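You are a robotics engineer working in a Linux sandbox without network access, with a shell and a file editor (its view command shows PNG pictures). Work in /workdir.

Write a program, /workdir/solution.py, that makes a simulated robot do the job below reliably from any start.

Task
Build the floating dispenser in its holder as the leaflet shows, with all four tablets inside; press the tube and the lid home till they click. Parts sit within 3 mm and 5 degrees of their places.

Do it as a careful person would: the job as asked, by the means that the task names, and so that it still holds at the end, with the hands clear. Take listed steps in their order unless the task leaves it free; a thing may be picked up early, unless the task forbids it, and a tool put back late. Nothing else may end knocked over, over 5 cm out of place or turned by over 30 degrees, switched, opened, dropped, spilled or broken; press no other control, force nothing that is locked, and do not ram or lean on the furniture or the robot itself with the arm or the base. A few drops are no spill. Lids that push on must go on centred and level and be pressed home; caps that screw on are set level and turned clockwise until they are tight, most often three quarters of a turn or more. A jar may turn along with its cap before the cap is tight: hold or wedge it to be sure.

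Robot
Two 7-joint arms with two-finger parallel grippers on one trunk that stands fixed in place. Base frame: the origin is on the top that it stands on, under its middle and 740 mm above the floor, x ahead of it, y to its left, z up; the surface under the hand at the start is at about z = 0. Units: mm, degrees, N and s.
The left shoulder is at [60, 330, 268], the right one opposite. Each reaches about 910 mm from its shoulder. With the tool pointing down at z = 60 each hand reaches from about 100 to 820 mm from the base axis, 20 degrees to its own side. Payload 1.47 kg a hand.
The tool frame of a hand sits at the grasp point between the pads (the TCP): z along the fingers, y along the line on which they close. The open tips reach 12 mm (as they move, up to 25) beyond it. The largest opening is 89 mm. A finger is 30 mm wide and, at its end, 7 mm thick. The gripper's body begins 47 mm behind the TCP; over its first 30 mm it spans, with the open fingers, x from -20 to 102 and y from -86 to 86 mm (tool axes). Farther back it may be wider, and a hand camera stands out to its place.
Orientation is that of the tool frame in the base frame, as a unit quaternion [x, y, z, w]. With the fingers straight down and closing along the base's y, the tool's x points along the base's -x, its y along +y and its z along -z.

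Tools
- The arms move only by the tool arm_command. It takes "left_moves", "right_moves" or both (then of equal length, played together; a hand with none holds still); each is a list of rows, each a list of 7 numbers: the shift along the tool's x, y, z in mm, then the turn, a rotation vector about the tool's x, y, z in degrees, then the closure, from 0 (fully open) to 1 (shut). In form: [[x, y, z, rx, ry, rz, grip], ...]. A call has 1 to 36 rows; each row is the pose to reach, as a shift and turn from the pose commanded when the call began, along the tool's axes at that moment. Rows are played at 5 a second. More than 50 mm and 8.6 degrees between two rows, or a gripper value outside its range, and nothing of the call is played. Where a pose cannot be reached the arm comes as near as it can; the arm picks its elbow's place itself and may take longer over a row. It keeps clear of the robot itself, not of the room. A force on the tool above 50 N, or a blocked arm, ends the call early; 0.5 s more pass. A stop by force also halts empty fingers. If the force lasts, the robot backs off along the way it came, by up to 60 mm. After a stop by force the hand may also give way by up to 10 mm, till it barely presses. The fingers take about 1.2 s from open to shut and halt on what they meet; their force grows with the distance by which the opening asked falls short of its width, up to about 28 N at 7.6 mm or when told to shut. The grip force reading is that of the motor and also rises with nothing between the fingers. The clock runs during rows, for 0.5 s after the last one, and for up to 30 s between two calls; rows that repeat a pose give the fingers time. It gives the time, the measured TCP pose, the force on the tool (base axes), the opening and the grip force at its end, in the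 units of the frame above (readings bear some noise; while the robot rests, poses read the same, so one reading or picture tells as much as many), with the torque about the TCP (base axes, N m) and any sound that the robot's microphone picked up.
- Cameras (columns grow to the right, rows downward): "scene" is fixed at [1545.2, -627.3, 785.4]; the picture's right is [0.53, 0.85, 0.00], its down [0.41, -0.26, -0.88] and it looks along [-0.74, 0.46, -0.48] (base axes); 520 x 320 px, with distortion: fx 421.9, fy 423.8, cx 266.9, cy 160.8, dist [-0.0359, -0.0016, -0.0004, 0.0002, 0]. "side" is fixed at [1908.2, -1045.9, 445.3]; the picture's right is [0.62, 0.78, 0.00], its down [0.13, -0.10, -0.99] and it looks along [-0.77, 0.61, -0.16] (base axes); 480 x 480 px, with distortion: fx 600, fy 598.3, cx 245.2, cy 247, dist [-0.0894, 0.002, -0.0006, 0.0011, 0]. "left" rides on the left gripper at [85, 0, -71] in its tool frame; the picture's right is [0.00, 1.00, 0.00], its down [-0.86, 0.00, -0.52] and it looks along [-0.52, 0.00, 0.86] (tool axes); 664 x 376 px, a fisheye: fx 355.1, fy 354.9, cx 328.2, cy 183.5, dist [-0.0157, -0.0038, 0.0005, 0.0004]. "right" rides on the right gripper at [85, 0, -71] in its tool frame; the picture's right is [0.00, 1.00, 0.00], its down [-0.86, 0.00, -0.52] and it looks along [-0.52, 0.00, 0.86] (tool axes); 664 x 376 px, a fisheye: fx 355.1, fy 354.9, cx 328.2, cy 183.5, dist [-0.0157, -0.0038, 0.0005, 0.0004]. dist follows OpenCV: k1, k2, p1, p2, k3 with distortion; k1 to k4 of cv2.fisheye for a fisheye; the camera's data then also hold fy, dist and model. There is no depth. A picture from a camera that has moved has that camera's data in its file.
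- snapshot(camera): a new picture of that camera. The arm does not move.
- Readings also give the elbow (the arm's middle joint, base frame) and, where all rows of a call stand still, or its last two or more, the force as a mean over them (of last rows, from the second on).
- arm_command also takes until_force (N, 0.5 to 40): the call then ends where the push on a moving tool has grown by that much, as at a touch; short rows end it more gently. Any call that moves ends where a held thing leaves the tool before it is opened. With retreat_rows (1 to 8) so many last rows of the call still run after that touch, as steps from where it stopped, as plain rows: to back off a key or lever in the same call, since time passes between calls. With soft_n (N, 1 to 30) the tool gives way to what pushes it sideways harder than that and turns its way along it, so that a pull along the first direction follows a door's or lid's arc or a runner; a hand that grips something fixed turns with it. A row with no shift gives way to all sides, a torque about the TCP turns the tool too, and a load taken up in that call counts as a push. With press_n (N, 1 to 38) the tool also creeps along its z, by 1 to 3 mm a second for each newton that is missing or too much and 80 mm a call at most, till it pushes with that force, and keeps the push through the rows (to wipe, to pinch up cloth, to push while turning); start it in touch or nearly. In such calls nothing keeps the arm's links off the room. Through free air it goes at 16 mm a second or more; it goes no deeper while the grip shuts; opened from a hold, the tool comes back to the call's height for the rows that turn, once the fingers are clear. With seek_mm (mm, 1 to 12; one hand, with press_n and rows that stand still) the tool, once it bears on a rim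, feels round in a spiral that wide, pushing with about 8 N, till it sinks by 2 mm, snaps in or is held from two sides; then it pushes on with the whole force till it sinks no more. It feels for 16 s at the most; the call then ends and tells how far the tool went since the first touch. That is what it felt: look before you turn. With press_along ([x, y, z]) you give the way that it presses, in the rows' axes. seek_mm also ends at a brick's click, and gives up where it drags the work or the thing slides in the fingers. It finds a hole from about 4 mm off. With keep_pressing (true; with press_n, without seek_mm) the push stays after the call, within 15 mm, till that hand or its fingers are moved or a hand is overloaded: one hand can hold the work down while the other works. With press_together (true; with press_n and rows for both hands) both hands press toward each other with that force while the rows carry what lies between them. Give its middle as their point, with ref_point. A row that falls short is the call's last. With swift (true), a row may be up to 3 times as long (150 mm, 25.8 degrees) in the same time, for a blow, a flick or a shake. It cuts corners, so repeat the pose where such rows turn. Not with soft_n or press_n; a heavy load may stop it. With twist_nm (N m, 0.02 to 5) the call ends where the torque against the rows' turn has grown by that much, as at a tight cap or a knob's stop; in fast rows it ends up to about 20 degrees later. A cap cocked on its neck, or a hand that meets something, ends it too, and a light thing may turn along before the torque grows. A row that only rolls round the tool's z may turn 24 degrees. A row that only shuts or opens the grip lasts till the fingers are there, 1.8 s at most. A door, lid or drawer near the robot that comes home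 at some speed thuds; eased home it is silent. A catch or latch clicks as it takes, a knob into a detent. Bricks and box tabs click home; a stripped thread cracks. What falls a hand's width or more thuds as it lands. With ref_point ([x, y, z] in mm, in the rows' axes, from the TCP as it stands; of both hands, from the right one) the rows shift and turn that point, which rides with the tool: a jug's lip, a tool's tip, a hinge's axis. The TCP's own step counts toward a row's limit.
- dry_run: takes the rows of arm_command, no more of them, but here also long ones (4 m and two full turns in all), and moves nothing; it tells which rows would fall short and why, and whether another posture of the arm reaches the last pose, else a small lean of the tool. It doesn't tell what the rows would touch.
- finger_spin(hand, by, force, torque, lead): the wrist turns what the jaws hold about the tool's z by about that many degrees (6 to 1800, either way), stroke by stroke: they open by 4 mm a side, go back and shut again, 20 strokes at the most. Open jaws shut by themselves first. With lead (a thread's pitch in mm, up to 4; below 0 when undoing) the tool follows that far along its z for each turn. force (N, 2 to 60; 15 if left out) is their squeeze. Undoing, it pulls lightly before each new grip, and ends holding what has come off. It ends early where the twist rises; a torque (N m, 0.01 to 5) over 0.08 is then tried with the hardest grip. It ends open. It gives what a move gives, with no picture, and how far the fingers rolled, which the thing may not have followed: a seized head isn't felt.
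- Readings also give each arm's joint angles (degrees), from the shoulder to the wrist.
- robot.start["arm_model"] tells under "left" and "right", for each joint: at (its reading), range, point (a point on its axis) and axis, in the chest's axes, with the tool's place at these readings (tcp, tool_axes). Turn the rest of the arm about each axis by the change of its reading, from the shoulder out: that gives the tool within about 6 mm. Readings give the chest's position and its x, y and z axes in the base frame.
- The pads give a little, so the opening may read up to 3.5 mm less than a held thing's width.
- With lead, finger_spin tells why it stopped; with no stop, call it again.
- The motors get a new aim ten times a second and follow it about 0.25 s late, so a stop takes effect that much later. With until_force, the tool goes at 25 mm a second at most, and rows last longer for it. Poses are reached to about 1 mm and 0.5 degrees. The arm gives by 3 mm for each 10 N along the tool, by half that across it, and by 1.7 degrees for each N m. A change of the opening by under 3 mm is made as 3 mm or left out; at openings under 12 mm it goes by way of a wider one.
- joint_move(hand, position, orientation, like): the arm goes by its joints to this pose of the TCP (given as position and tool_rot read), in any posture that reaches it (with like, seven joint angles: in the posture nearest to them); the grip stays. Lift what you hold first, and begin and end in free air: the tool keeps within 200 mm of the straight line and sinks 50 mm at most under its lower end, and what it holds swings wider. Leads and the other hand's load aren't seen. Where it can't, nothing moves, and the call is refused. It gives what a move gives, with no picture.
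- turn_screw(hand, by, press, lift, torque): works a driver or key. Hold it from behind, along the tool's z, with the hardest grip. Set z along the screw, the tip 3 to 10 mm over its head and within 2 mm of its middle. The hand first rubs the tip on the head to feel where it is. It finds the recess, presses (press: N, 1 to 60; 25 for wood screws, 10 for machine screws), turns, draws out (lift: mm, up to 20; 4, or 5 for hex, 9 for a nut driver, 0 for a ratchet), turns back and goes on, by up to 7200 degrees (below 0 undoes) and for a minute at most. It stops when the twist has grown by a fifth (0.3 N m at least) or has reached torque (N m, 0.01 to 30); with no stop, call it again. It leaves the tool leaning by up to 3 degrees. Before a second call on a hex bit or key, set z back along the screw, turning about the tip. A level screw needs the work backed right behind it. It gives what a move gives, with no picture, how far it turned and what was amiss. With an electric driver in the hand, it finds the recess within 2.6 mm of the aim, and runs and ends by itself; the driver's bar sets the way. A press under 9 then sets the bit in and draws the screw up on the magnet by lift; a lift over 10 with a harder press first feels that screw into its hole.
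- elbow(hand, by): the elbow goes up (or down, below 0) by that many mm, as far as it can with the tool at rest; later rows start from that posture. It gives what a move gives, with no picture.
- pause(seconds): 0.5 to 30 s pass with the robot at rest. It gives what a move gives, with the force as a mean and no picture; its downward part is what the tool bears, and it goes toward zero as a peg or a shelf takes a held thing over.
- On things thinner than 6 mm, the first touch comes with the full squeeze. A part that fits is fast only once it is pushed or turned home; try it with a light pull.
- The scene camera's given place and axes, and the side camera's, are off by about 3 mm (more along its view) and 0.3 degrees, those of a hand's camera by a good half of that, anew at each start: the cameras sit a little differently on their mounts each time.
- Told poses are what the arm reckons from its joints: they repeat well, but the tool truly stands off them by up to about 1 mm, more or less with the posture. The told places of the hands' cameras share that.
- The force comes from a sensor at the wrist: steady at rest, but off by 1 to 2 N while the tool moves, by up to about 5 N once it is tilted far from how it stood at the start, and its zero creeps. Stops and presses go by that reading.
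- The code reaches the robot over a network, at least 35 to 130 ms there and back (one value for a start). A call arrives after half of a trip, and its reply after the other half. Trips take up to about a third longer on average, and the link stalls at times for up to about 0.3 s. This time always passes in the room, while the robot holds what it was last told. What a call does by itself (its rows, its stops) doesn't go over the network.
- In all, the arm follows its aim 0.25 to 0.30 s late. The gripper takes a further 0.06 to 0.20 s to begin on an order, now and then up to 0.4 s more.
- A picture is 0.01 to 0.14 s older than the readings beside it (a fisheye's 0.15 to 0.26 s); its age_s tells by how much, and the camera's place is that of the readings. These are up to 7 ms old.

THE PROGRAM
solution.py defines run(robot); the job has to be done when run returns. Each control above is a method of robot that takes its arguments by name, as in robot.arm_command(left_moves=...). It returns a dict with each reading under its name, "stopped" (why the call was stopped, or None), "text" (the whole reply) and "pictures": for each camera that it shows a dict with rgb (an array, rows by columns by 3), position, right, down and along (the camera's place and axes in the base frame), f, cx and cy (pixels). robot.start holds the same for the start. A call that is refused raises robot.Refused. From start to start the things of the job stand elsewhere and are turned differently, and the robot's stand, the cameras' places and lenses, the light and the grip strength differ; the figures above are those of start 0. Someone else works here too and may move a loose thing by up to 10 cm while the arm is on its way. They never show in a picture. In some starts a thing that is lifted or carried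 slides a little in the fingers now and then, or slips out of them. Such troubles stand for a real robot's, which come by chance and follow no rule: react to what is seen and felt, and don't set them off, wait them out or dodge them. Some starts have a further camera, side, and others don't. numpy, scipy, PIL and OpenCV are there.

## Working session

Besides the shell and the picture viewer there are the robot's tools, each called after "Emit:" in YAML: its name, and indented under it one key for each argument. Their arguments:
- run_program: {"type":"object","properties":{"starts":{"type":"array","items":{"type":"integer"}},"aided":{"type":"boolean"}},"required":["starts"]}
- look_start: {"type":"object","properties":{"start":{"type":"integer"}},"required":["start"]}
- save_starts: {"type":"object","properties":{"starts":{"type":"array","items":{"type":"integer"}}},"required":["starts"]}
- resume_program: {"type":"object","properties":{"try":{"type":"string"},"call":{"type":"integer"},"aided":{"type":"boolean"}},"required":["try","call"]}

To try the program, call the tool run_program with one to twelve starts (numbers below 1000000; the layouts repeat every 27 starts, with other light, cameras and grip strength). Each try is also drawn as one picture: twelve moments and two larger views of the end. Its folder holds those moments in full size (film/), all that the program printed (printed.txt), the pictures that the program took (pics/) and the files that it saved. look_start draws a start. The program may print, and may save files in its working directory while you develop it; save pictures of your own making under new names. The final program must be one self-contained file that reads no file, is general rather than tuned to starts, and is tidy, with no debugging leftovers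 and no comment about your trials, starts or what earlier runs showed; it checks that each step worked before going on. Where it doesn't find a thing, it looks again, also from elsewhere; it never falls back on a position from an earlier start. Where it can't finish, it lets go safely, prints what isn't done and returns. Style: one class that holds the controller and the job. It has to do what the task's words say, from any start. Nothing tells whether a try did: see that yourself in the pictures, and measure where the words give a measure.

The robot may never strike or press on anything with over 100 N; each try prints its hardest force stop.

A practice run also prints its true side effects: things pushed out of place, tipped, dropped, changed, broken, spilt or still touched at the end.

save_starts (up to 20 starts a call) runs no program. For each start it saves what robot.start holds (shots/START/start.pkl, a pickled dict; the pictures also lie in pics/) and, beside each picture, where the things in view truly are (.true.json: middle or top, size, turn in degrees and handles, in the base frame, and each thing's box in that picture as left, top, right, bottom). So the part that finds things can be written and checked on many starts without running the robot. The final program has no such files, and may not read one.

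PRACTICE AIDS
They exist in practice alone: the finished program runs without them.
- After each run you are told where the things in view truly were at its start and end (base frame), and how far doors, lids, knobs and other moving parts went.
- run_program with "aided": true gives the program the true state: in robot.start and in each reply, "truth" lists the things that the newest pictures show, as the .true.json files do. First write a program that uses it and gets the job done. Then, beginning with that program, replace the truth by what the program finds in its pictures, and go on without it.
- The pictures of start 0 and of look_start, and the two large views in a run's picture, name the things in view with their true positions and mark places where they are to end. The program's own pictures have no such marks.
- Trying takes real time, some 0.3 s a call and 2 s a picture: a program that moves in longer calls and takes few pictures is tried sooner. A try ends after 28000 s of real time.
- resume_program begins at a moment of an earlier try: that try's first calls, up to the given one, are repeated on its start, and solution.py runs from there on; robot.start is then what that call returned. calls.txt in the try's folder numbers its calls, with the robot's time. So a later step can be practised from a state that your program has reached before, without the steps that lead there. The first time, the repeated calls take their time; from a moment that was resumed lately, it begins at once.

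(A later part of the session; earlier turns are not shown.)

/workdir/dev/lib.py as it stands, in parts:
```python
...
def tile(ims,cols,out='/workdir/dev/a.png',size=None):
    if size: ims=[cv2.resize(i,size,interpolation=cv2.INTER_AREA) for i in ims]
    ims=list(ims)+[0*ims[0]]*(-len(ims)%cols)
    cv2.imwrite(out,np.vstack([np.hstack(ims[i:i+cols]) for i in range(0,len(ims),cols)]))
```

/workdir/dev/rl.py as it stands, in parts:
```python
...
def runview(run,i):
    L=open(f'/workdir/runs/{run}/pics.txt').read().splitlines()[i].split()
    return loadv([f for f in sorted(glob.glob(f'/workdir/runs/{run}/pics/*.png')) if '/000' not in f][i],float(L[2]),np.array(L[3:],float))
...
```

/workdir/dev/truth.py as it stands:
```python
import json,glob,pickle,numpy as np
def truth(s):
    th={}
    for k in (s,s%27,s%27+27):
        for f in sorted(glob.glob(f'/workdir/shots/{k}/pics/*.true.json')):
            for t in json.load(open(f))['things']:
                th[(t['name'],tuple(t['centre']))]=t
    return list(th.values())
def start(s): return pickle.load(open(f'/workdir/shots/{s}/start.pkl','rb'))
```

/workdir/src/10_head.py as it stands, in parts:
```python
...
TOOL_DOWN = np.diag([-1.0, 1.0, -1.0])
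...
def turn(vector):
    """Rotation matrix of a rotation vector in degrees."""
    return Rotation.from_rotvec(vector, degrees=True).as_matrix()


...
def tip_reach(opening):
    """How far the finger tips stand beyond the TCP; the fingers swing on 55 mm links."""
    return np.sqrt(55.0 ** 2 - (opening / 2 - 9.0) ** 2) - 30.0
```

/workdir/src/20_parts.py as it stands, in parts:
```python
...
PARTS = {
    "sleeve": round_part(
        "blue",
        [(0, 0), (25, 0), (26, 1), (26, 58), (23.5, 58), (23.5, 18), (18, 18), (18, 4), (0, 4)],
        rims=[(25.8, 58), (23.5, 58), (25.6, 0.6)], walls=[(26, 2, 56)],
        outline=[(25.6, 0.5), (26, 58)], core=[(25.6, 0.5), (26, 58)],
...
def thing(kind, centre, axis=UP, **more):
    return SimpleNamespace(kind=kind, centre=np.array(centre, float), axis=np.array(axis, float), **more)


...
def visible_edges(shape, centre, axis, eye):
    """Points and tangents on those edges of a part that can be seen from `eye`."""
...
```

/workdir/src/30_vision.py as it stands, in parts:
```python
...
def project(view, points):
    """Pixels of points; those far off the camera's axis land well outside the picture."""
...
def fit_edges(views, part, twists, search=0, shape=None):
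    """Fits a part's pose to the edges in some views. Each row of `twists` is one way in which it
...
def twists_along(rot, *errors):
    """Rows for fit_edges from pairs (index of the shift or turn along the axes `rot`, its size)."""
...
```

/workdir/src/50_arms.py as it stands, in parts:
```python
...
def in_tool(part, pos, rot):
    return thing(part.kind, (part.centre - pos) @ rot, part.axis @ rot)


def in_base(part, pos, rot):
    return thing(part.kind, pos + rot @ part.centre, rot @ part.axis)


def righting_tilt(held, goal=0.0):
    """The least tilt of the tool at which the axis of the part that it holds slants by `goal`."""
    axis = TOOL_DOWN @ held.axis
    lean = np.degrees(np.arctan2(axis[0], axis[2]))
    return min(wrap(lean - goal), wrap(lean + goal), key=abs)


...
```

```bash
cd /workdir; sed -n 450,892p src/60_job.py
```

```text
    def grasps(self, part, lowest, hands, attitudes, without=(), penalty=lambda rot: 0.0):
        """The ways (cost, hand, orientation) to take a part, the best first. For a part that is
        only thought to be there, `without` names the real one."""
        options, opening = [], min(PARTS[part.kind].width + FINGER_ROOM, FULL_OPENING)
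        for hand in hands:
            for rot in attitudes:
                pos = grasp_position(part, rot, lowest)
                above = hover_position(part, pos, rot)
                if not 150 < np.linalg.norm((pos - 230 * rot[:, 2] - self.chains[hand].points[0])[:2]) < 760:
                    continue
                line = [(place, rot) for place in np.linspace(above, pos, 5)]
                gap = min(self.hand_gaps(hand, line, opening, without=[part, *without]).min(),
                          self.hand_gaps(hand, line[-1:], PARTS[part.kind].width, without=[part, *without]).min() + 1.5)
                if gap > 3 and (rot[2, 2] < -0.999 or is_clear(
                        self.hand_gaps(hand, line, opening, in_tool(part, pos, rot), [part, *without]), 3)):
                    cost = self.effort(hand, above, rot) + max(0.0, 16 - gap) / 3 + penalty(rot)
                    options.append((cost, hand, pos, rot, [above]))
        return ((cost, hand, rot) for cost, hand, _, rot, _ in self.workable(options, now=not without))

    def direct_grasp(self, part, without=()):
        """The best way to take an upright part from straight above, or None."""
        attitudes = [attitude(yaw) for yaw in range(0, 360, 10) if slant(part.axis) < 20]
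        hands = [hand for hand in HANDS if hand in self.calibrated]
        return next(self.grasps(part, PARTS[part.kind].grip, hands, attitudes, without), None)

    def shifting_grasps(self, part, goal, without=()):
        """The ways to take a part so that it can be left with its axis slanting by `goal`."""
        yaws = (heading(part.axis), heading(-part.axis)) if is_lying(part) else range(0, 360, 10 if self.slack else 20)
        tilts, step = {}, (10 if is_lying(part) else 14) // (2 if self.slack else 1)
        for rot in (attitude(yaw, tilt) for yaw in yaws for tilt in range(-70, 71, step)):
            tilts[rot.tobytes()] = (rot, yaw_and_tilt(rot)[1], righting_tilt(in_tool(part, part.centre, rot), goal))
        return self.grasps(
            part, PARTS[part.kind].lowest, HANDS, [rot for rot, _, last in tilts.values() if abs(last) < 88], without,
            lambda rot: sum((tilt / 35) ** 2 for tilt in tilts[rot.tobytes()][1:]))

    def free_spots(self, place, radius, without):
        """Places with room for a part and the fingers round it, the nearest and roomiest first."""
        cells = np.array([[*cell, 10.0] for cell in GROUND[::5, ::5].reshape(-1, 2)])
        gap = np.min([distance(cells) for distance in self.obstacles(HANDS[0], without)], axis=0) - radius
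        reach = np.array([np.linalg.norm((cells - chain.points[0])[:, :2], axis=1) for chain in self.chains.values()])
        cost = (np.linalg.norm(cells - place, axis=1) + 4 * np.maximum(70 - gap, 0)
                + 3 * np.maximum(abs(reach - 450) - 130, 0).min(0) + 4 * np.maximum(240 - cells[:, 0], 0)
                + 4 * np.maximum(200 - np.linalg.norm(cells[:, :2] - self.holder[:2], axis=1), 0)
                + sum(300 * (np.linalg.norm((cells - pos)[:, :2], axis=1) < 110) for _, pos, _ in self.barred))
        spots = []
        for index in np.argsort(cost):
            if gap[index] > 30 and self.is_open_table(cells[index], radius + 40) and all(
                    np.linalg.norm(cells[index] - spot) > 70 for spot in spots):
                spots.append(cells[index])
                yield cells[index]

    def resting_place(self, hand, held, goal, part):
        """Where a hand can leave a part that it holds, or will hold, as `held`, the axis slanting by
        `goal`, for the work to go on from there: (the part's middle, the tool's yaw), or None."""
        shape, tilt, lying = PARTS[held.kind], righting_tilt(held, goal), 45 < goal < 135
        radius = max(shape.radius, shape.height / 2 * lying)
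        opening = min(shape.width + FINGER_ROOM, FULL_OPENING)
        for spot in islice(self.free_spots(part.centre, radius, [part]), 14):
            options = []
            for yaw in range(0, 360, 20):
                rot = attitude(yaw, tilt)
                axis = rot @ held.axis
                left = thing(held.kind, resting(held.kind, spot, heading(axis) if lying else None).centre, axis)
                pos = left.centre - rot @ held.centre
                ends = [pos + UP * LIFT, hover_position(left, pos, rot)]
                line = [(place, rot) for end in ends for place in np.linspace(end, pos, 4)]
                gap = self.hand_gaps(hand, line, opening, without=[part]).min()
                if gap > 4:
                    options.append((self.effort(hand, ends[0], rot) + max(0.0, 25 - gap) / 4, hand, pos, rot, ends, left, yaw))
            for *_, left, yaw in islice(self.workable(options, now=held is self.held), 5 if lying else 1):
                if goal > 135 or (next(self.shifting_grasps(left, 0.0, [part]), None) if lying
                                  else self.direct_grasp(left, [part])):
                    return left.centre, yaw
        return None

    def rearrangement(self, part):
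        """How a part that can't be built in as it rests gets nearer to that:
        (hand, orientation to take it with, slant to leave it at), or None."""
        lying = lying_slant(part.kind)
        for goal in (0.0, lying) if is_lying(part) else (0.0,) if slant(part.axis) < 45 else (lying, 180.0):
            for _, hand, rot in islice(self.shifting_grasps(part, goal), 8):
                held = in_tool(part, grasp_position(part, rot, PARTS[part.kind].lowest), rot)
                if self.resting_place(hand, held, goal, part):
                    return hand, rot, goal
        return None

    def seat(self, hand, kind):
        """A part as it is to sit in the dispenser, by a hand's own measure of its axis."""
        shape = PARTS[kind]
        below = sum(part.kind == kind for part in self.built) * shape.height
        return thing(kind, [*self.sockets.get(hand, self.holder[:2]), shape.seat + below + shape.height / 2])

    def mouth(self):
        return max([SOCKET_TOP, *map(top_of, self.built)])

    def holding_pose(self, centre, yaw, goal=0.0):
        """The tool's pose that brings the held part to a place, its axis slanting by `goal`."""
        rot = attitude(yaw, righting_tilt(self.held, goal))
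        return centre - rot @ self.held.centre, rot

    def insertion_yaw(self, hand):
        """The best yaw of the tool for building the held part in."""
        shape, seat, options = PARTS[self.held.kind], self.seat(hand, self.held.kind), []
        for yaw in range(0, 360, 15):
            pos, rot = self.holding_pose(seat.centre, yaw)
            above = pos + UP * (self.mouth() + 30 - foot_of(seat))
            pos[2] = max(pos[2], self.mouth() + tip_reach(shape.width) - 15) if seat.kind in DROPPED_IN else pos[2]
            gap = self.hand_gaps(hand, [(above, rot), (pos, rot)], shape.width + 16, None, ["plate", "socket", *self.built]).min()
            if gap > 8:
                options.append((self.effort(hand, above, rot) + max(0.0, 30 - gap) / 10, hand, pos, rot, [above], yaw))
        for *_, yaw in self.workable(options):
            return yaw
        raise Cramped("the holder is out of this hand's reach")

    # ---- handling ------------------------------------------------------------------------------
    def take(self, hand, part, rot, lowest, kind):
        """Looks at a part from above it, takes it and lifts it."""
        shape, self.focus = PARTS[kind], part.centre.copy()
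        self.opening[hand] = min(shape.width + FINGER_ROOM, FULL_OPENING)
        pos = grasp_position(part, rot, lowest)
        self.travel(hand, hover_position(part, pos, rot), rot)
        seen = self.locate(hand, part)
        if seen is None or np.linalg.norm(seen.centre - part.centre) > 14 or seen.axis @ part.axis < 0.97 \
                or not any(seen is each for each in self.candidates(kind)):
            raise Setback(f"the {kind} is not where or as it was seen")
        if is_lying(seen):
            rot = turn([0, 0, wrap(heading(seen.axis) - heading(part.axis))]) @ rot
        target = thing(kind, [*seen.centre[:2], rest_height(kind, is_lying(seen))], seen.axis)
        pos = grasp_position(target, rot, lowest)
        above = hover_position(seen, pos, rot)
        self.straight(hand, above, rot)
        if self.feel(hand, pos, 6.0) and np.linalg.norm(self.pose(hand)[0] - pos) > 2.5:
            self.barred.append((hand, pos, rot))
            self.straight(hand, above)
            raise Setback(f"the fingers met something on the way to the {kind}")
        self.set_fingers(hand, 0.0)
        width = self.width(hand)
        self.debug("grip", kind, width, self.readings[hand + "_grasp_force"], self.pose(hand)[0] - pos)
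        if abs(width - shape.width + 0.7) > 3.2 or (kind == "ballast" and width > WIDEST_BALLAST):
            seen.tints = [1.0] * 99 if kind == "ballast" and abs(width - PARTS["tablet"].width) < 1.6 else seen.tints
            self.set_fingers(hand, shape.width + FINGER_ROOM)
            self.straight(hand, above)
            raise Setback(f"the fingers closed to {width:.1f} mm, which is no {kind}")
        self.forget(seen)
        self.held = in_tool(target, *self.pose(hand))
        self.held.centre[1], self.held.axis = 0.0, unit(self.held.axis * [1, 0, 1])
        self.straight(hand, above, step=25)
        self.measure_held(hand)

    def release(self, hand, room):
        width, self.held = PARTS[self.held.kind].width, None
        self.set_fingers(hand, width + room)

    def put_down(self, hand, goal):
        """Leaves the held part on a free spot, its axis slanting by `goal`."""
        place = self.resting_place(hand, self.held, goal, in_base(self.held, *self.pose(hand)))
        if place is None:
            raise Cramped(f"there is no room to put the {self.held.kind} down")
        pos, rot = self.holding_pose(*place, goal)
        self.travel(hand, pos + UP * LIFT, rot)
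        self.measure_held(hand)
        pos, rot = self.holding_pose(*place, goal)
        self.straight(hand, pos + UP * (LIFT - 10), rot)
        touched = self.feel(hand, pos - 12 * UP, 4.0)
        self.debug("put", self.held.kind, touched, self.pose(hand)[0] - pos, goal)
        if not touched or self.pose(hand)[0][2] > pos[2] + 10:
            self.barred.append((hand, pos, rot))
            raise Setback(f"the {self.held.kind} did not come down on the table")
        part = in_base(self.held, *self.pose(hand))
        self.release(hand, FINGER_ROOM)
        self.focus = part.centre
        self.loose.append(thing(LOOKS_LIKE.get(part.kind, part.kind), place[0], part.axis, view=None, match=1.0, pointing=part.axis,
                                tints=[float(part.kind == "tablet")] * 3))
        self.straight(hand, hover_position(part, *self.pose(hand)), step=20)

    def fetch(self, kind):
        """Takes a part of a kind upright into a hand, after standing it up or shifting it if need be."""
        for _ in range(5):
            self.search(kind)
            parts = self.candidates(kind)
            options = [(*grasp, part) for part in parts for grasp in [self.direct_grasp(part)] if grasp]
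            if options:
                _, hand, rot, part = min(options, key=lambda each: each[0] + 5 * (each[3].match < 0.68))
                if hand in self.sockets:
                    self.take(hand, part, rot, PARTS[kind].grip, kind)
                    return hand
                self.find_axis(hand)
                continue
            part = self.study(min(parts, key=lambda each: np.linalg.norm(each.centre[:2] - self.holder[:2])))
            if part is None or self.direct_grasp(part):
                continue
            plan = self.rearrangement(part)
            if plan is None:
                self.forget(*[part] * (self.slack == MOST_SLACK))
                raise Cramped(f"the {kind} can't be taken where it is")
            self.shift(part, kind, *plan)
        raise Setback(f"the {kind} did not come to hand")

    def shift(self, part, kind, hand, rot, goal):
        self.take(hand, part, rot, PARTS[kind].lowest, kind)
        self.put_down(hand, goal)

    def clear_way(self, kind):
        """Shifts those parts that the next one, once it is in, would leave the hands no room to take."""
        for later in BUILD_ORDER[len(self.built) + 1:]:
            self.search(later)
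            near = [part for part in self.candidates(later) if np.linalg.norm(part.centre[:2] - self.holder[:2]) < 220]
            self.built.append(self.seat(HANDS[0], kind))
            cramped = [part for part in near if not self.direct_grasp(part, [part])]
            self.built.pop()
            for part in cramped:
                plan = self.rearrangement(part)
                if plan:
                    self.shift(part, later, *plan)
                    break

    def study(self, part):
        """Takes a good look at a part; gives it as now known, or None if it is not there."""
        self.focus = part.centre.copy()
        across = [yaw for yaw in range(0, 360, 15) if abs(level(yaw) @ part.axis) < 0.8]
        for hand, pos, rot in self.viewpoints(part.centre, 250, (0, 15, 30, -20), 22, yaws=across):
            self.opening[hand] = FULL_OPENING
            self.travel(hand, pos, rot)
            return self.locate(hand, part)
        self.forget(part)
        return None

    def insert(self, hand):
        """Lowers the held part onto its seat, or as far as the fingers go with a part that is dropped in."""
        kind, yaw = self.held.kind, self.insertion_yaw(hand)
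        shape, seat = PARTS[kind], self.seat(hand, kind)
        over = seat.centre + UP * (self.mouth() - foot_of(seat))
        self.travel(hand, *self.holding_pose(over + 30 * UP, yaw))
        for _ in range(3):
            if not self.measure_held(hand) or abs(righting_tilt(self.held)) > 12:
                raise Setback(f"the {kind} sits badly in the fingers")
            pos, rot = self.holding_pose(over + 8 * UP, yaw)
            self.straight(hand, pos, rot, step=15)
            self.settle(hand, pos, rot)
            pos = self.holding_pose(seat.centre, yaw)[0]
            if kind in DROPPED_IN:
                pos[2] = self.mouth() + tip_reach(shape.width)
            self.feel(hand, pos - 6 * UP, 3.0 if kind in DROPPED_IN else 5.0)
            self.debug("down", kind, self.pose(hand)[0] - pos, self.readings[hand + "_wrist_force"], self.readings["stopped"] is not None)
            if self.pose(hand)[0][2] > pos[2] + 4:
                self.play(hand, [self.pose(hand)] * 3, press_n=8, seek_mm=3)
                self.debug("seek", kind, self.pose(hand)[0] - pos, self.readings[hand + "_wrist_force"], self.readings["stopped"], self.readings["text"].splitlines()[-2][:200])
                self.ease_off(hand)
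            if self.pose(hand)[0][2] < pos[2] + 4:
                return
            self.straight(hand, [*self.pose(hand)[0][:2], self.holding_pose(over, yaw)[0][2] + 20], step=15)
        raise Setback(f"the {kind} does not go in")

    def ease_off(self, hand):
        self.play(hand, [self.pose(hand)] * 5, press_n=2)
        self.debug("eased", self.pose(hand)[0], self.readings[hand + "_wrist_force"], self.clicked)

    def press(self, hand, kind):
        """Presses straight down, harder each time, till a click is heard, and eases off."""
        for force in PRESS_FORCES[kind]:
            if not self.clicked:
                self.play(hand, [self.pose(hand)] * 5, press_n=force)
                self.debug("press", force, self.pose(hand)[0], self.readings[hand + "_wrist_force"], self.clicked)
        self.ease_off(hand)

    def press_from_above(self, hand, part):
        """Presses a part home with the finger tips."""
        pos = part.centre + UP * (PARTS[part.kind].height / 2 + tip_reach(PRESSING_OPENING))
        attitudes = [attitude(yaw) for yaw in range(0, 360, 15)]
        for _, _, rot in islice(self.grasps(part, PARTS[part.kind].height, [hand], attitudes, self.built), 1):
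            self.opening[hand] = PRESSING_OPENING
            self.travel(hand, pos + 40 * UP, rot)
            self.settle(hand, pos + 20 * UP, rot)
            if self.feel(hand, pos - 5 * UP, 5.0):
                self.press(hand, part.kind)
            self.straight(hand, pos + 50 * UP, step=20)

    def tip_over_ballast(self, hand):
        """If the camera shows the ballast on its edge, tips it over with one finger inside the sleeve.
        Tells whether it tried."""
        view = self.look(hand)
        sleeve = fit_from_above(view, self.built[0])
        disc = fit_on_edge(view, sleeve)
        self.debug("edge", sleeve.centre, disc.centre, heading(disc.axis), disc.support, self.pics)
        side = disc.axis * np.copysign(1.0, (sleeve.centre - disc.centre) @ disc.axis)
        pos = sleeve.centre * [1, 1, 0] + side * (TIPPING_START + TIPPING_OPENING / 2)
        pos[2] = disc.centre[2] + 8 + tip_reach(TIPPING_OPENING)
        options = [(self.effort(hand, pos, rot), hand, pos, rot, [pos + 70 * UP])
                   for rot in (attitude(heading(side) + each) for each in (-90, 90))
                   if disc.support > 0.4 and self.hand_gaps(hand, [(pos, rot)], TIPPING_OPENING, None, self.built).min() > 3]
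        for _, _, _, rot, _ in self.workable(options):
            self.opening[hand] = TIPPING_OPENING
            self.travel(hand, pos + 70 * UP, rot)
            self.settle(hand, pos + 38 * UP - 5 * side, rot)
            for aim in (pos + 14 * UP - 5 * side, pos + 14 * UP, pos, pos - TIPPING_STROKE * side):
                self.feel(hand, aim, 6.0)
                self.debug("tip", self.pose(hand)[0] - aim, self.readings[hand + "_wrist_force"], self.readings["stopped"] is not None)
                if np.linalg.norm(self.pose(hand)[0] - aim) > 5:
                    break
            self.straight(hand, [*(pos - TIPPING_STROKE / 2 * side)[:2], self.pose(hand)[0][2] + 10], step=10)
            self.straight(hand, self.pose(hand)[0] + 60 * UP, step=20)
            return True
        return False

    def build_in(self, hand):
        """Puts the held part into the dispenser and presses it home if it is one that clicks."""
        kind = self.held.kind
        self.insert(hand)
        if kind in PRESS_FORCES:
            self.press(hand, kind)
        if kind in DROPPED_IN:
            self.straight(hand, self.pose(hand)[0] + 1.2 * UP)
        self.count_in(hand)
        self.release(hand, 8.0 if kind in DROPPED_IN else 16.0)
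        self.straight(hand, [*self.pose(hand)[0][:2], self.mouth() + 55], step=20)

    def count_in(self, hand):
        """Takes the next part to be in the dispenser, until that hand has checked it."""
        self.built.append(self.seat(hand, BUILD_ORDER[len(self.built)]))
        self.sockets, self.unchecked = {}, hand

    def check(self, hand):
        """Makes sure that the newest part is in its place and has clicked if it should."""
        part = self.built[-1]
        seated = self.inspect(hand)
        for _ in range(3):
            if not seated and part.kind == "ballast" and self.tip_over_ballast(hand):
                seated = self.inspect(hand)
        if not seated:
            self.built.pop()
            self.unchecked = None
            raise Setback(f"the {part.kind} is not seen in its place")
        for _ in range(2):
            if part.kind in PRESS_FORCES and not self.clicked:
                self.press_from_above(hand, part)
                self.sockets = {}
        if part.kind in PRESS_FORCES and not self.clicked:
            self.silent.append(part.kind)
        self.note(f"the {part.kind} is in")
        self.unchecked, self.clicked, self.setbacks, self.slack = None, False, 0, 0.0

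    def back_off(self, hand):
        """Draws a hand up into free air; each setback in a row tries it in another direction."""
        pos, rot = self.pose(hand)
        shoulder = min((chain.points[0] for chain in self.chains.values()), key=lambda each: np.linalg.norm(each - pos))
        way = UP + (-rot[:, 2], 0.0, level(heading(pos - shoulder)))[(self.setbacks - 1) % 3]
        floor = LOOSE_TOP
        if np.linalg.norm(pos[:2] - self.holder[:2]) < 120:
            way, floor = UP - rot[:, 2], self.mouth()
        balls = np.vstack([hand_balls(self.width(hand))[0]] + ([part_balls(self.held)] if self.held else []))
        rise = floor + 20 - placed_balls(balls, pos, rot)[:, 2].min()
        self.straight(hand, pos + way / way[2] * max(rise, 0.0), step=20)

    def recover(self):
        """Gets the active hand empty and into free air after a setback."""
        hand = self.active
        if hand is None:
            return
        if self.held and self.width(hand) < PARTS[self.held.kind].width - 6:
            kind, self.focus, self.held = self.held.kind, self.pose(hand)[0] * [1, 1, 0], None
            if np.linalg.norm(self.focus[:2] - self.holder[:2]) < 90 and kind == BUILD_ORDER[len(self.built)]:
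                self.count_in(hand)
        if self.held is None:
            self.opening[hand] = max(self.width(hand), self.opening[hand], 30.0)
        self.back_off(hand)
        if self.setbacks % 3 == 2:
            self.park(hand)
        if self.held:
            self.sockets = {}
            self.put_down(hand, self.resting_slant(hand))

    def resting_slant(self, hand):
        """The slant of the held part's axis at which it is easiest to put down, upright if that can be."""
        part = in_base(self.held, *self.pose(hand))
        goals = [goal for goal in (0.0, lying_slant(part.kind), 180.0) if abs(righting_tilt(self.held, goal)) < 88]
        return next((goal for goal in goals if self.resting_place(hand, self.held, goal, part)), 0.0)

    def let_go(self):
        """Leaves the hands empty and out of the way; a part that can't be taken elsewhere is lowered where it is."""
        for attempt in range(6):
            self.setbacks = attempt + 1
            try:
                if self.held and attempt >= 3:
                    self.feel(self.active, self.pose(self.active)[0] * [1, 1, 0], 4.0)
                    self.release(self.active, FINGER_ROOM)
                self.recover()
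                if self.active:
                    self.park(self.active)
                return
            except (Setback, self.robot.Refused) as setback:
                self.note(f"setback: {setback}")

    # ---- the whole job -------------------------------------------------------------------------
    def advance(self):
        """Builds the next part in."""
        if self.setbacks:
            self.recover()
        for hand in HANDS:
            if hand not in self.calibrated and not self.built:
                self.calibrate(hand)
        if not self.unchecked:
            kind = BUILD_ORDER[len(self.built)]
            if kind in ("tube", "float") and self.setbacks < 3:
                self.clear_way(kind)
            self.build_in(self.fetch(kind))
        self.check(self.unchecked)

    def run(self):
        try:
            self.survey()
            while self.unchecked or len(self.built) < len(BUILD_ORDER):
                try:
                    self.advance()
                except (Setback, self.robot.Refused) as setback:
                    self.note(f"setback: {setback}")
                    self.setbacks += 1
                    self.slack = min(self.slack + 10 * isinstance(setback, Cramped), MOST_SLACK)
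                    if self.setbacks > MOST_SETBACKS:
                        raise
        except (Setback, self.robot.Refused) as setback:
            print(f"Stopped: {setback}.")
        undone = [f"the {kind} is not in" for kind in BUILD_ORDER[len(self.built) - bool(self.unchecked):]]
        undone += [f"the {kind} did not click" for kind in self.silent]
        self.let_go()
        print("Not done: " + "; ".join(undone) + "." if undone else "Done: the dispenser is built.")

    def dump(self):
        import pickle
        strip = lambda parts: [SimpleNamespace(**{**vars(each), "view": None}) for each in parts]
        state = {k: v for k, v in vars(self).items() if k not in ("robot", "furniture", "readings", "loose")}
        state.update(loose=strip(self.loose), readings={k: v for k, v in self.readings.items() if k != "pictures"})
        pickle.dump(state, open(f"state{self.readings['clock']:.0f}.pkl", "wb"))

    def debug(self, *values):
        np.set_printoptions(precision=2, suppress=True, linewidth=200)
        print(f"{self.readings['clock']:6.1f}  .", *(round(each, 2) if isinstance(each, float) else np.round(each, 2) if isinstance(each, list) and not any(isinstance(x, str) for x in each) else each for each in values), file=LOG, flush=True)


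LOG, PICS = open("log.txt", "w"), open("pics.txt", "w")


def run(robot):
    DispenserBuilder(robot).run()
```

```bash
cd /workdir; sed -n 274,300p src/40_finding.py; cat dev/inject.py; cat /tmp/cfg.py; cat dev/st.py dev/rl.py dev/pv.py
```

```text
    return UP * OPEN_END[cup.kind] * (1 if np.median(rim) - np.percentile(wall, 15) > 0.38 else -1)


def surface_values(view, image, part, rings):
    """An image's values on circles round a part's axis, and how squarely the wall faces the camera there."""
    points, tangents = (each @ frame_along(part.axis).T for each in circles(rings, 48))
    facing = (np.cross(tangents, part.axis) * unit(view.pos - part.centre - points)).sum(1)
    pixels = project(view, part.centre + points)
    clear = in_picture(view, pixels, 1) & ~behind_fingers(view, part.centre + points, 1.0)
    return sample(image, pixels[None])[0][clear], facing[clear]


def slot_evidence(views, tube):
    """A vector along the tube, away from the end that shows slots; it is longer the plainer that is."""
    lead = 0.0
    for view in views:
        grooves = cv2.morphologyEx(colour_masks(view)["light"], cv2.MORPH_BLACKHAT, np.ones((13, 13), np.uint8))
        ends = [surface_values(view, grooves, tube, [(22.2, end * along) for along in range(18, 52, 3)])
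                for end in (-1, 1)]
        if all((facing > 0.35).sum() > 30 for _, facing in ends):
            foot, top = (values[facing > 0.35].mean() for values, facing in ends)
            lead += foot - top
    return lead * tube.axis


def other_way_round(part):
    return part.axis * [-1, -1, 1] if is_lying(part) else -part.axis


class Injected(DispenserBuilder):
    def insert(self, hand):
        index = len(self.built)
        if index in self.plan:
            self.plan.remove(index)
            kind, yaw = self.held.kind, self.insertion_yaw(hand)
            seat = self.seat(hand, kind)
            over = seat.centre + UP * (self.mouth() - foot_of(seat) + 30)
            way = unit((self.pose(hand)[0] - over) * [1, 1, 0])
            r, speed = self.rng.uniform(*OFFSETS), self.rng.choice([0, 0, 12, 25])
            pos, rot = self.holding_pose(over + way * (r + 1.5 * speed), yaw)
            self.travel(hand, pos, rot)
            held, self.held = self.held, None
            self.opening[hand] = PARTS[kind].width + 10
            self.play(hand, [(pos - way * speed * k, rot) for k in (1, 2, 3, 3)])
            print(f"{self.readings['clock']:6.1f} s  dropped {kind} r={r:.0f} v={speed * 5}")
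            self.debug("dropped", kind, r, speed)
            self.straight(hand, self.pose(hand)[0] + 30 * UP)
            self.held = held
            self.set_fingers(hand, 0.0)
        super().insert(hand)

    def note(self, text):
        print(f"{self.readings['clock']:6.1f} s  {text}", file=LOG, flush=True)
        if text.startswith("setback"):
            self.dump()
            self.shown = getattr(self, "shown", 0) + 1
            if "slipped" not in text: print(f"   {self.readings['clock']:.0f} {text[9:70]}")


MOST_SETBACKS = LIMIT


def run(robot):
    b = Injected(robot)
    b.rng = np.random.default_rng(int(abs(robot.start["pictures"]["left"]["rgb"].astype(int).sum())))
    b.plan = list(KINDS)
    b.run()
OFFSETS=(5,60); LIMIT=3; KINDS=(0,1,2,3,5,7,8)
# loads a dumped state into the mock
__name__='x'; exec(open('/workdir/dev/mock.py').read())
np.set_printoptions(precision=1,suppress=True,linewidth=200)
def load(run,clock):
    S=pickle.load(open(f'/workdir/runs/{run}/state{clock}.pkl','rb')); n=int(run.split('start')[1])%27 or 27
    r=Robot(n); r.st=dict(S['readings']); r.ch=S['chains']; m=Mock(r); m.n=n; m.tr=[]; vars(m).update(S)
    m.furniture=furniture(m.holder,*S['debug_room']); r.w=PARTS[m.held.kind].width-.5 if m.held else 0
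    for p in m.loose:
        if not hasattr(p,'pointing'): p.pointing=p.axis
    return m
def names(m,hand): return list(m.furniture)+[p.kind for p in m.loose+m.built]+['pedestal','other','floor']
def show(m):
    h=m.active; print('active',h,'held',m.held and m.held.kind,'slack',m.slack,'setbacks',m.setbacks)
    for h in HANDS:
        g=m.hand_gaps(h,[m.pose(h)],m.width(h),m.held if h==m.active else None,floor=LOOSE_TOP)[:,0]; a=m.arm_gaps(h,[m.angles(h)])[:,0]
        print(h,m.pose(h)[0],polar(m.chains[h],h,*m.pose(h)),m.angles(h),'hand',names(m,h)[g.argmin()],g.min().round(),'arm',(list(m.furniture)+[p.kind for p in m.built]+['floor','other'])[a.argmin()],a.min().round())
def why(m,hand,pos,rot):
    chain,angles=m.chains[hand],m.angles(hand); b,e=polar(chain,hand,*m.pose(hand)),polar(chain,hand,pos,rot); b[3]=angles[6]+180+wrap(b[3]-angles[6]-180); out=[]
    for corners in ways_between(b,e):
        legs=[l for l in (sweep(chain,hand,*p) for p in zip(corners,corners[1:])) if l]
        g=m.hand_gaps(hand,sum(legs,[m.pose(hand)]),max(m.width(hand),m.opening[hand]),m.held,floor=LOOSE_TOP)
        if not is_clear(g,20): out.append('H:'+names(m,hand)[(g.min(1)-np.minimum(g[:,[0,-1]].min(1)-2,20)).argmin()]); continue
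        P=[angles]
        for i,l in enumerate(legs):
            more=m.postures_along(hand,m.with_elbow_up(hand,P[-1]),l)
            if more is None: out.append(f'K{i}'); break
            P+=more
        else:
            g=m.arm_gaps(hand,P); out.append('ok' if is_clear(g,8) and g[:,-1].min()>5 and P[-1][5]>0 else f'A{g.min(1).argmin()}' if P[-1][5]>0 else 'wrist')
    print(b,e,*out)
# run-log helpers
import os,re; os.chdir('/tmp')
exec(open('/workdir/dev/sv.py').read())
def runview(run,i):
    L=open(f'/workdir/runs/{run}/pics.txt').read().splitlines()[i].split()
    return loadv([f for f in sorted(glob.glob(f'/workdir/runs/{run}/pics/*.png')) if '/000' not in f][i],float(L[2]),np.array(L[3:],float))
def vec(s): return np.array(s.split(),float)
def inspects(pattern):
    for d in sorted(glob.glob(f'/workdir/runs/{pattern}')):
        run=os.path.basename(d)
        if not os.path.exists(d+'/log.txt'): continue
        for l in open(d+'/log.txt'):
            m=re.search(r'inspect (\w+) (\w+) \[(.*?)\] (\S+) (\w+) (\d+) (\d+)',l)
            if m: yield run,int(m[7]),int(m[6]),vec(m[3])
def crop(v,c,half,scale=3,gain=1.5):
    u=project(v,c); M=np.array([[scale,0,scale*(half-u[0])],[0,scale,scale*(half-u[1])]])
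    return cv2.warpAffine(np.clip(v.rgb[...,::-1]*gain,0,255).astype(np.uint8),M,(int(2*half*scale),)*2,flags=cv2.INTER_CUBIC)
# pv.py run idx idx ... : tiles raw pictures
exec(open('/workdir/dev/rl.py').read())
ims=[]; run=None
for a in sys.argv[1:]:
    if not a.isdigit(): run=a; continue
    im=bgr(runview(run,int(a)),1.3); cv2.putText(im,f'{run[4:]} #{a}',(5,20),0,.6,(0,255,255),2); ims.append(im)
tile(ims,2 if len(ims)<=6 else 3,size=None if len(ims)<=6 else (470,266))
```

```bash
cd /workdir; grep -n "" runs/034_start20/log.txt | sed -n '60,130p' | cut -c1-200; ls runs | tail -30; cat dev/sv.py
```

```text
60: 279.1 s  setback: the tube slipped out of the fingers
61: 282.4  . inspect left tube [454.55 -23.29  93.  ] 0.19 tube 3 46 False
62: 284.2  . inspect left tube [456.1  -26.32  92.91] 0.28 tube 3 47 False
63: 287.6  . inspect left tube [444.5  -24.52  93.  ] 0.19 tube 3 48 False
64: 287.6 s  setback: the tube is not seen in its place
65: 302.4  . locate tube [436.6  117.25  27.3 ] [-0.29  0.34  0.  ] 85.0 85.0 0.82 0.95 True [] 0.16 50
66: 308.0  . locate tube [436.42 118.27  27.3 ] [-0.18  1.02 -0.  ] 85.0 85.0 0.69 0.9 False [] 0.16 51
67: 315.1  . grip tube 43.6 27.6 [-0.17  0.32 -0.32]
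68: 316.5  . held tube [-29.23   0.05  25.48] [0.66 0.05 1.34] -65.44 0.59 43.6 52
69: 322.5  . held tube [-34.79   0.06  25.09] [-5.56  0.01 -0.39] -72.34 0.1 43.6 53
70: 322.5  . held tube [-24.12  -0.26  14.9 ] [  5.11  -0.3  -10.58] -93.65 0.12 43.6 53
71: 327.8  . put tube False [  1.52  -0.32 -11.88] 0.0
72: 327.8 s  setback: the tube did not come down on the table
73: 331.8  . held tube [-23.44  -0.04  24.7 ] [ 5.79 -0.08 -0.78] -66.58 0.16 43.6 54
74: 331.8  . held tube [-14.15   0.08  18.62] [15.08  0.03 -6.87] -65.22 0.25 43.6 54
75: 337.1  . put tube False [ -0.07  -0.03 -11.78] 0.0
76: 337.1 s  setback: the tube did not come down on the table
77: 340.9  . held tube [-31.58   0.04  24.33] [-2.35 -0.01 -1.16] -71.74 0.08 43.6 55
78: 340.9  . held tube [-24.23  -0.13  14.48] [  5.    -0.18 -11.  ] -96.54 0.11 43.6 55
79: 346.1  . put tube False [ -0.27   0.27 -12.88] 0.0
80: 346.1 s  setback: the tube did not come down on the table
81: 363.5  . held tube [-22.64  -0.09  21.21] [ 6.58 -0.13 -4.27] -69.45 0.14 43.6 56
82: 363.5  . held tube [-25.24   0.31  18.69] [ 3.98  0.27 -6.8 ] -94.6 0.1 43.6 56
83: 368.7  . put tube False [ -0.67  -0.55 -11.98] 0.0
84: 368.7 s  setback: the tube did not come down on the table
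85: 376.4  . held tube [-22.03   0.12  20.2 ] [ 7.2   0.07 -5.28] -70.07 0.16 43.6 57
86: 376.4  . held tube [-26.12  -0.06  15.95] [ 3.1  -0.1  -9.54] -97.37 0.14 43.6 57
87: 381.7  . put tube False [ -0.27  -0.45 -12.08] 0.0
88: 381.7 s  setback: the tube did not come down on the table
031_start150
031_start151
031_start152
031_start153
031_start154
031_start155
031_start156
031_start157
031_start162
032_start147
033_start158
033_start159
033_start160
033_start161
033_start163
033_start164
033_start165
033_start166
033_start167
033_start168
033_start169
033_start170
034_start1
034_start17
034_start19
034_start20
034_start22
034_start5
034_start7
034_start8
exec(open('/workdir/dev/lib.py').read()); exec(open('/workdir/dev/truth.py').read())
NAMES={'flow sleeve':'sleeve','ballast weight':'ballast','biofilm tablet':'tablet','float':'float','tablet tube':'tube','dispenser lid':'lid','leaflet':'leaflet'}
def survey(s):
    d=sorted(glob.glob(f'/workdir/runs/01[234]_start{s}'))[-1]
    fs=[f for f in sorted(glob.glob(d+'/pics/*.png')) if '/000' not in f]
    return [loadv(f,None if 'scene' in f else 88.7) for f in fs]
def true_things(s):
    T=truth(s)
    for f in glob.glob(f'/workdir/runs/01[34]_start{s}/truth.pkl'): T+=pickle.load(open(f,'rb'))
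    out={}
    for t in T: out[(t['name'],round(t['centre'][0]),round(t['centre'][1]))]=thing(NAMES.get(t['name'],t['name']),t['centre'],yaw=t['yaw'],tilt=t['tilt'])
    return list(out.values())
def mask_image(v):
    m=colour_masks(v); im=np.zeros(v.rgb.shape,np.uint8)
    for k,c in(('table',(0,120,0)),('blue',(255,80,0)),('pale',(255,255,255)),('dark',(90,90,90))): im[m[k]]=c
    return im
def bgr(v,gain=1.2): return np.clip(v.rgb[...,::-1]*gain,0,255).astype(np.uint8)
```

```bash
cd /workdir; python dev/pv.py 034_start20 52 53 54 56; grep -n "" runs/034_start20/calls.txt | awk -F: '$1>0' | grep -E " (31[0-9]|32[0-9])\.[0-9]" | cut -c1-200 | head -30
```

```text
198:198 313.0 s arm_command
199:199 315.1 s arm_command
200:200 316.5 s arm_command
201:201 316.6 s snapshot
202:202 318.1 s arm_command
203:203 321.1 s arm_command
204:204 322.5 s joint_move
205:205 322.6 s snapshot
206:206 323.7 s arm_command
207:207 327.8 s arm_command
```

View /workdir/dev/a.png

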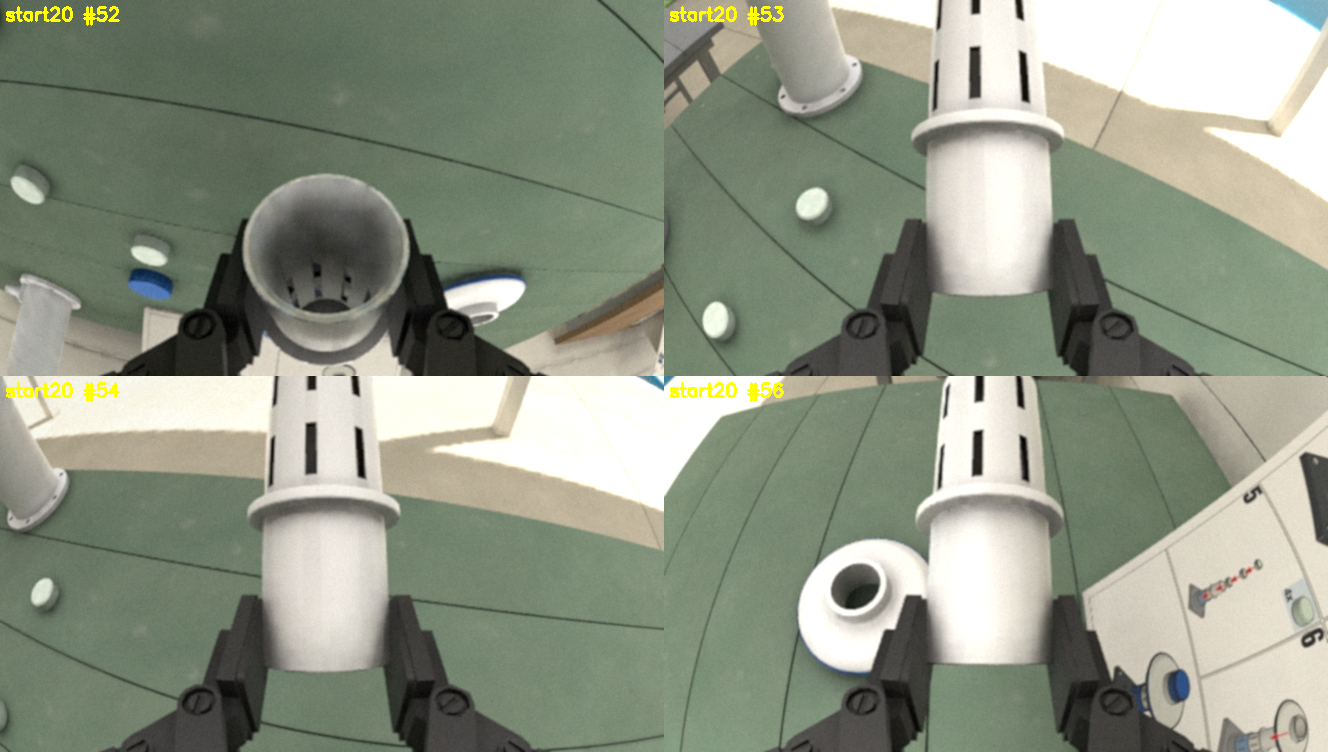

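```bash
cd /workdir; cat > /tmp/t1.py <<'EOF'
exec(open('/workdir/dev/rl.py').read())
import time
np.set_printoptions(precision=2,suppress=True,linewidth=200)
def swung(held, angle):
    pad=np.array([0,0,tip_reach(PARTS[held.kind].width)-10]); r=turn([0,angle,0])
    return thing(held.kind,pad+r@(held.centre-pad),r@held.axis)
t=np.radians(-65.44)
ax=TOOL_DOWN@np.array([np.sin(t),0,np.cos(t)])
held=thing('tube',[-29.23,0,25.48],ax); print(righting_tilt(held))
for i in (52,53,54,55,56,57):
    v=runview('034_start20',i); pos,rot=v.tool_pos,v.tool_rot; out=[]; t0=time.time()
    for a in range(-150,151,25):
        tw=twists_along(rot,(0,9.),(2,9.),(4,10.),(1,.7),(3,.5))
        f=fit_edges([v],in_base(swung(held,a),pos,rot),tw,3); h=in_tool(f,pos,rot)
        out.append((a,round(f.support,2),round(righting_tilt(h)),h.centre.round()))
    print(i,round(time.time()-t0,1),sorted(out,key=lambda e:-e[1])[:4])
EOF
python /tmp/t1.py
```

```text
-65.44
52 0.6 [(0, np.float64(0.64), -64, array([-29.,   0.,  25.])), (25, np.float64(0.53), -48, array([-20.,  -0.,  37.])), (-25, np.float64(0.46), -73, array([-36.,   0.,  26.])), (50, np.float64(0.4), -31, array([-8.,  0., 37.]))]
53 0.5 [(-50, np.float64(0.52), -124, array([-16.,  -0.,  12.])), (100, np.float64(0.39), 43, array([33.,  0., 52.])), (-100, np.float64(0.38), -146, array([-6., -0., -6.])), (-75, np.float64(0.36), -144, array([-11.,   0.,  -5.]))]
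54 0.6 [(-100, np.float64(0.38), -146, array([-6., -0., -6.])), (125, np.float64(0.35), 43, array([15., -0., 31.])), (-75, np.float64(0.32), -128, array([ -7.,   0., -13.])), (100, np.float64(0.28), 41, array([25., -0., 41.]))]
55 0.6 [(-50, np.float64(0.55), -124, array([-16.,  -0.,  12.])), (-100, np.float64(0.43), -145, array([-7., -0., -5.])), (-75, np.float64(0.37), -147, array([-11.,   0.,  -7.])), (100, np.float64(0.36), 40, array([32., -0., 50.]))]
56 0.6 [(-100, np.float64(0.51), -142, array([-9.,  0.,  2.])), (-50, np.float64(0.49), -136, array([-14.,   1.,  10.])), (-75, np.float64(0.44), -131, array([-14.,   0.,   8.])), (100, np.float64(0.43), 42, array([29.,  0., 51.]))]
57 0.5 [(-50, np.float64(0.54), -133, array([-14.,   0.,  10.])), (125, np.float64(0.42), 40, array([14.,  0., 37.])), (-75, np.float64(0.4), -147, array([-11.,   0.,  -3.])), (-100, np.float64(0.37), -150, array([-9.,  0., -6.]))]
```

```bash
cd /workdir; cat > /tmp/t2.py <<'EOF'
exec(open('/tmp/t1.py').read().split('for i in (52')[0])
ims=[]
for i in (53,54,56,57):
    v=runview('034_start20',i); pos,rot=v.tool_pos,v.tool_rot; out=[]; t0=time.time()
    for a in range(60,181,15):
      for s in (-15,0,15):
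        tw=twists_along(rot,(0,6.),(2,6.),(4,6.),(1,.7),(3,.5))
        g=swung(held,a); g.centre=g.centre+s*g.axis
        f=fit_edges([v],in_base(g,pos,rot),tw,3); h=in_tool(f,pos,rot)
        out.append((a,s,round(float(f.support),2),round(righting_tilt(h)),h.centre.round(),f))
    out.sort(key=lambda e:-e[2])
    print(i,round(time.time()-t0,1),[o[:5] for o in out[:3]])
    f=out[0][5]; im=bgr(v,1.0); p,_=visible_edges(PARTS['tube'],f.centre,f.axis,v.pos)
    for u in project(v,p): cv2.circle(im,(int(u[0]),int(u[1])),1,(0,0,255),-1)
    ims.append(im)
tile(ims,2)
EOF
python /tmp/t2.py
```

```text
-65.44
53 1.3 [(105, -15, 0.61, 47, array([38., -0., 55.])), (120, -15, 0.52, 44, array([37.,  0., 55.])), (120, 15, 0.42, 46, array([ 2., -0., 19.]))]
54 1.3 [(105, -15, 0.62, 47, array([38., -0., 55.])), (120, -15, 0.59, 47, array([38., -0., 55.])), (90, -15, 0.42, 37, array([35.,  0., 57.]))]
56 1.3 [(105, -15, 0.7, 42, array([35.,  0., 59.])), (120, -15, 0.7, 42, array([35.,  0., 58.])), (120, 15, 0.4, 43, array([16.,  0., 36.]))]
57 1.3 [(90, -15, 0.69, 38, array([32.,  0., 60.])), (105, -15, 0.67, 38, array([32.,  0., 60.])), (120, -15, 0.57, 37, array([32.,  0., 58.]))]
```

```bash
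cd /workdir; cp solution.py /tmp/solution_keep.py; cat > solution.py <<'EOF'
def run(robot):
    s = robot.start
    print(s["clock"], s["left_position"], s["left_tool_rot"], s["left_joint angles"], s["left_wrist_force"], s["text"][-300:])
    robot.snapshot(camera="left"); robot.snapshot(camera="scene")
EOF
```

```text
(no output)
```

Emit:
resume_program:
  try: "034_start20"
  call: 203

```text
start 20: the program ran to its end; ended at 321 s after 2 calls; force stops 0; side effects: fd tube is still touched; picture: runs/035_start20/film.png
truly, at the start (base frame, mm): flow sleeve middle [720.0, 122.0, 29.0], turned -130.0 degrees; ballast weight middle [624.0, -202.0, 7.0], turned 125.0 degrees; biofilm tablet middle [435.0, -203.0, 8.0], turned -99.0 degrees; biofilm tablet middle [313.0, -36.0, 8.0], turned -7.0 degrees; biofilm tablet middle [205.0, 34.0, 8.0], turned 73.0 degrees; biofilm tablet middle [212.0, 190.0, 8.0], turned -82.0 degrees; float middle [674.0, -63.0, 19.0], turned 116.0 degrees; tablet tube middle [505.0, 199.0, 27.0], turned 154.0 degrees; dispenser lid middle [297.0, -133.0, 9.0], turned -131.0 degrees; leaflet middle [475.0, -354.0, 133.0], turned 180.0 degrees
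truly, at the end (base frame, mm): flow sleeve middle [450.0, -29.0, 41.0], turned -118.0 degrees; ballast weight middle [450.0, -29.0, 23.0], turned 152.0 degrees; biofilm tablet middle [435.0, -203.0, 8.0], turned -99.0 degrees; biofilm tablet middle [313.0, -36.0, 8.0], turned -7.0 degrees; biofilm tablet middle [205.0, 34.0, 8.0], turned 73.0 degrees; biofilm tablet middle [212.0, 190.0, 8.0], turned -82.0 degrees; float middle [674.0, -63.0, 19.0], turned 116.0 degrees; tablet tube middle [397.0, 221.0, 188.0], turned -82.0 degrees; dispenser lid middle [297.0, -133.0, 9.0], turned -131.0 degrees
321.1 [358.0, 580.7, 380.8] [0.954, 0.3, 0.0, 0.001] [-38.7, -16.3, -1.1, 108.6, -0.2, 87.7, -4.9] [0.1, 0.1, 0.0] _width: 43.6
right_grasp_force: 27.9
right_joint angles: [8.8, 36.3, 32.4, 100.3, 58.8, 58.2, -122.7]
right_elbow: [262.0, -269.9, 478.0]
right joints allow a turn about the tool's z of: [300.0, -120.0]
chest position: [0.1, 0.1, 267.8]
chest axes: [[1.0, 0.0, 0.0], [0.0, 1.0, 0.0], [0.0, 0.0, 1.0]]
```

```bash
cd /workdir; sed -i 's/left/right/g' solution.py; cat solution.py
```

```text
def run(robot):
    s = robot.start
    print(s["clock"], s["right_position"], s["right_tool_rot"], s["right_joint angles"], s["right_wrist_force"], s["text"][-300:])
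    robot.snapshot(camera="right"); robot.snapshot(camera="scene")
```

Emit:
resume_program:
  try: "034_start20"
  call: 203

```text
start 20: the program ran to its end; ended at 321 s after 2 calls; force stops 0; side effects: fd tube is still touched; picture: runs/036_start20/film.png
truly, at the start (base frame, mm): flow sleeve middle [720.0, 122.0, 29.0], turned -130.0 degrees; ballast weight middle [624.0, -202.0, 7.0], turned 125.0 degrees; biofilm tablet middle [435.0, -203.0, 8.0], turned -99.0 degrees; biofilm tablet middle [313.0, -36.0, 8.0], turned -7.0 degrees; biofilm tablet middle [205.0, 34.0, 8.0], turned 73.0 degrees; biofilm tablet middle [212.0, 190.0, 8.0], turned -82.0 degrees; float middle [674.0, -63.0, 19.0], turned 116.0 degrees; tablet tube middle [505.0, 199.0, 27.0], turned 154.0 degrees; dispenser lid middle [297.0, -133.0, 9.0], turned -131.0 degrees; leaflet middle [475.0, -354.0, 133.0], turned 180.0 degrees
truly, at the end (base frame, mm): flow sleeve middle [450.0, -29.0, 41.0], turned -118.0 degrees; biofilm tablet middle [435.0, -203.0, 8.0], turned -99.0 degrees; biofilm tablet middle [313.0, -36.0, 8.0], turned -7.0 degrees; biofilm tablet middle [205.0, 34.0, 8.0], turned 73.0 degrees; biofilm tablet middle [212.0, 190.0, 8.0], turned -82.0 degrees; float middle [674.0, -63.0, 19.0], turned 116.0 degrees; tablet tube middle [397.0, 221.0, 188.0], turned -82.0 degrees; dispenser lid middle [297.0, -133.0, 9.0], turned -131.0 degrees
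321.1 [430.6, 165.3, 175.1] [0.421, 0.728, 0.271, -0.468] [8.8, 36.3, 32.4, 100.3, 58.8, 58.2, -122.7] [-1.5, -2.1, 1.5] _width: 43.6
right_grasp_force: 27.9
right_joint angles: [8.8, 36.3, 32.4, 100.3, 58.8, 58.2, -122.7]
right_elbow: [262.0, -269.9, 478.0]
right joints allow a turn about the tool's z of: [300.0, -120.0]
chest position: [0.1, 0.1, 267.8]
chest axes: [[1.0, 0.0, 0.0], [0.0, 1.0, 0.0], [0.0, 0.0, 1.0]]
```

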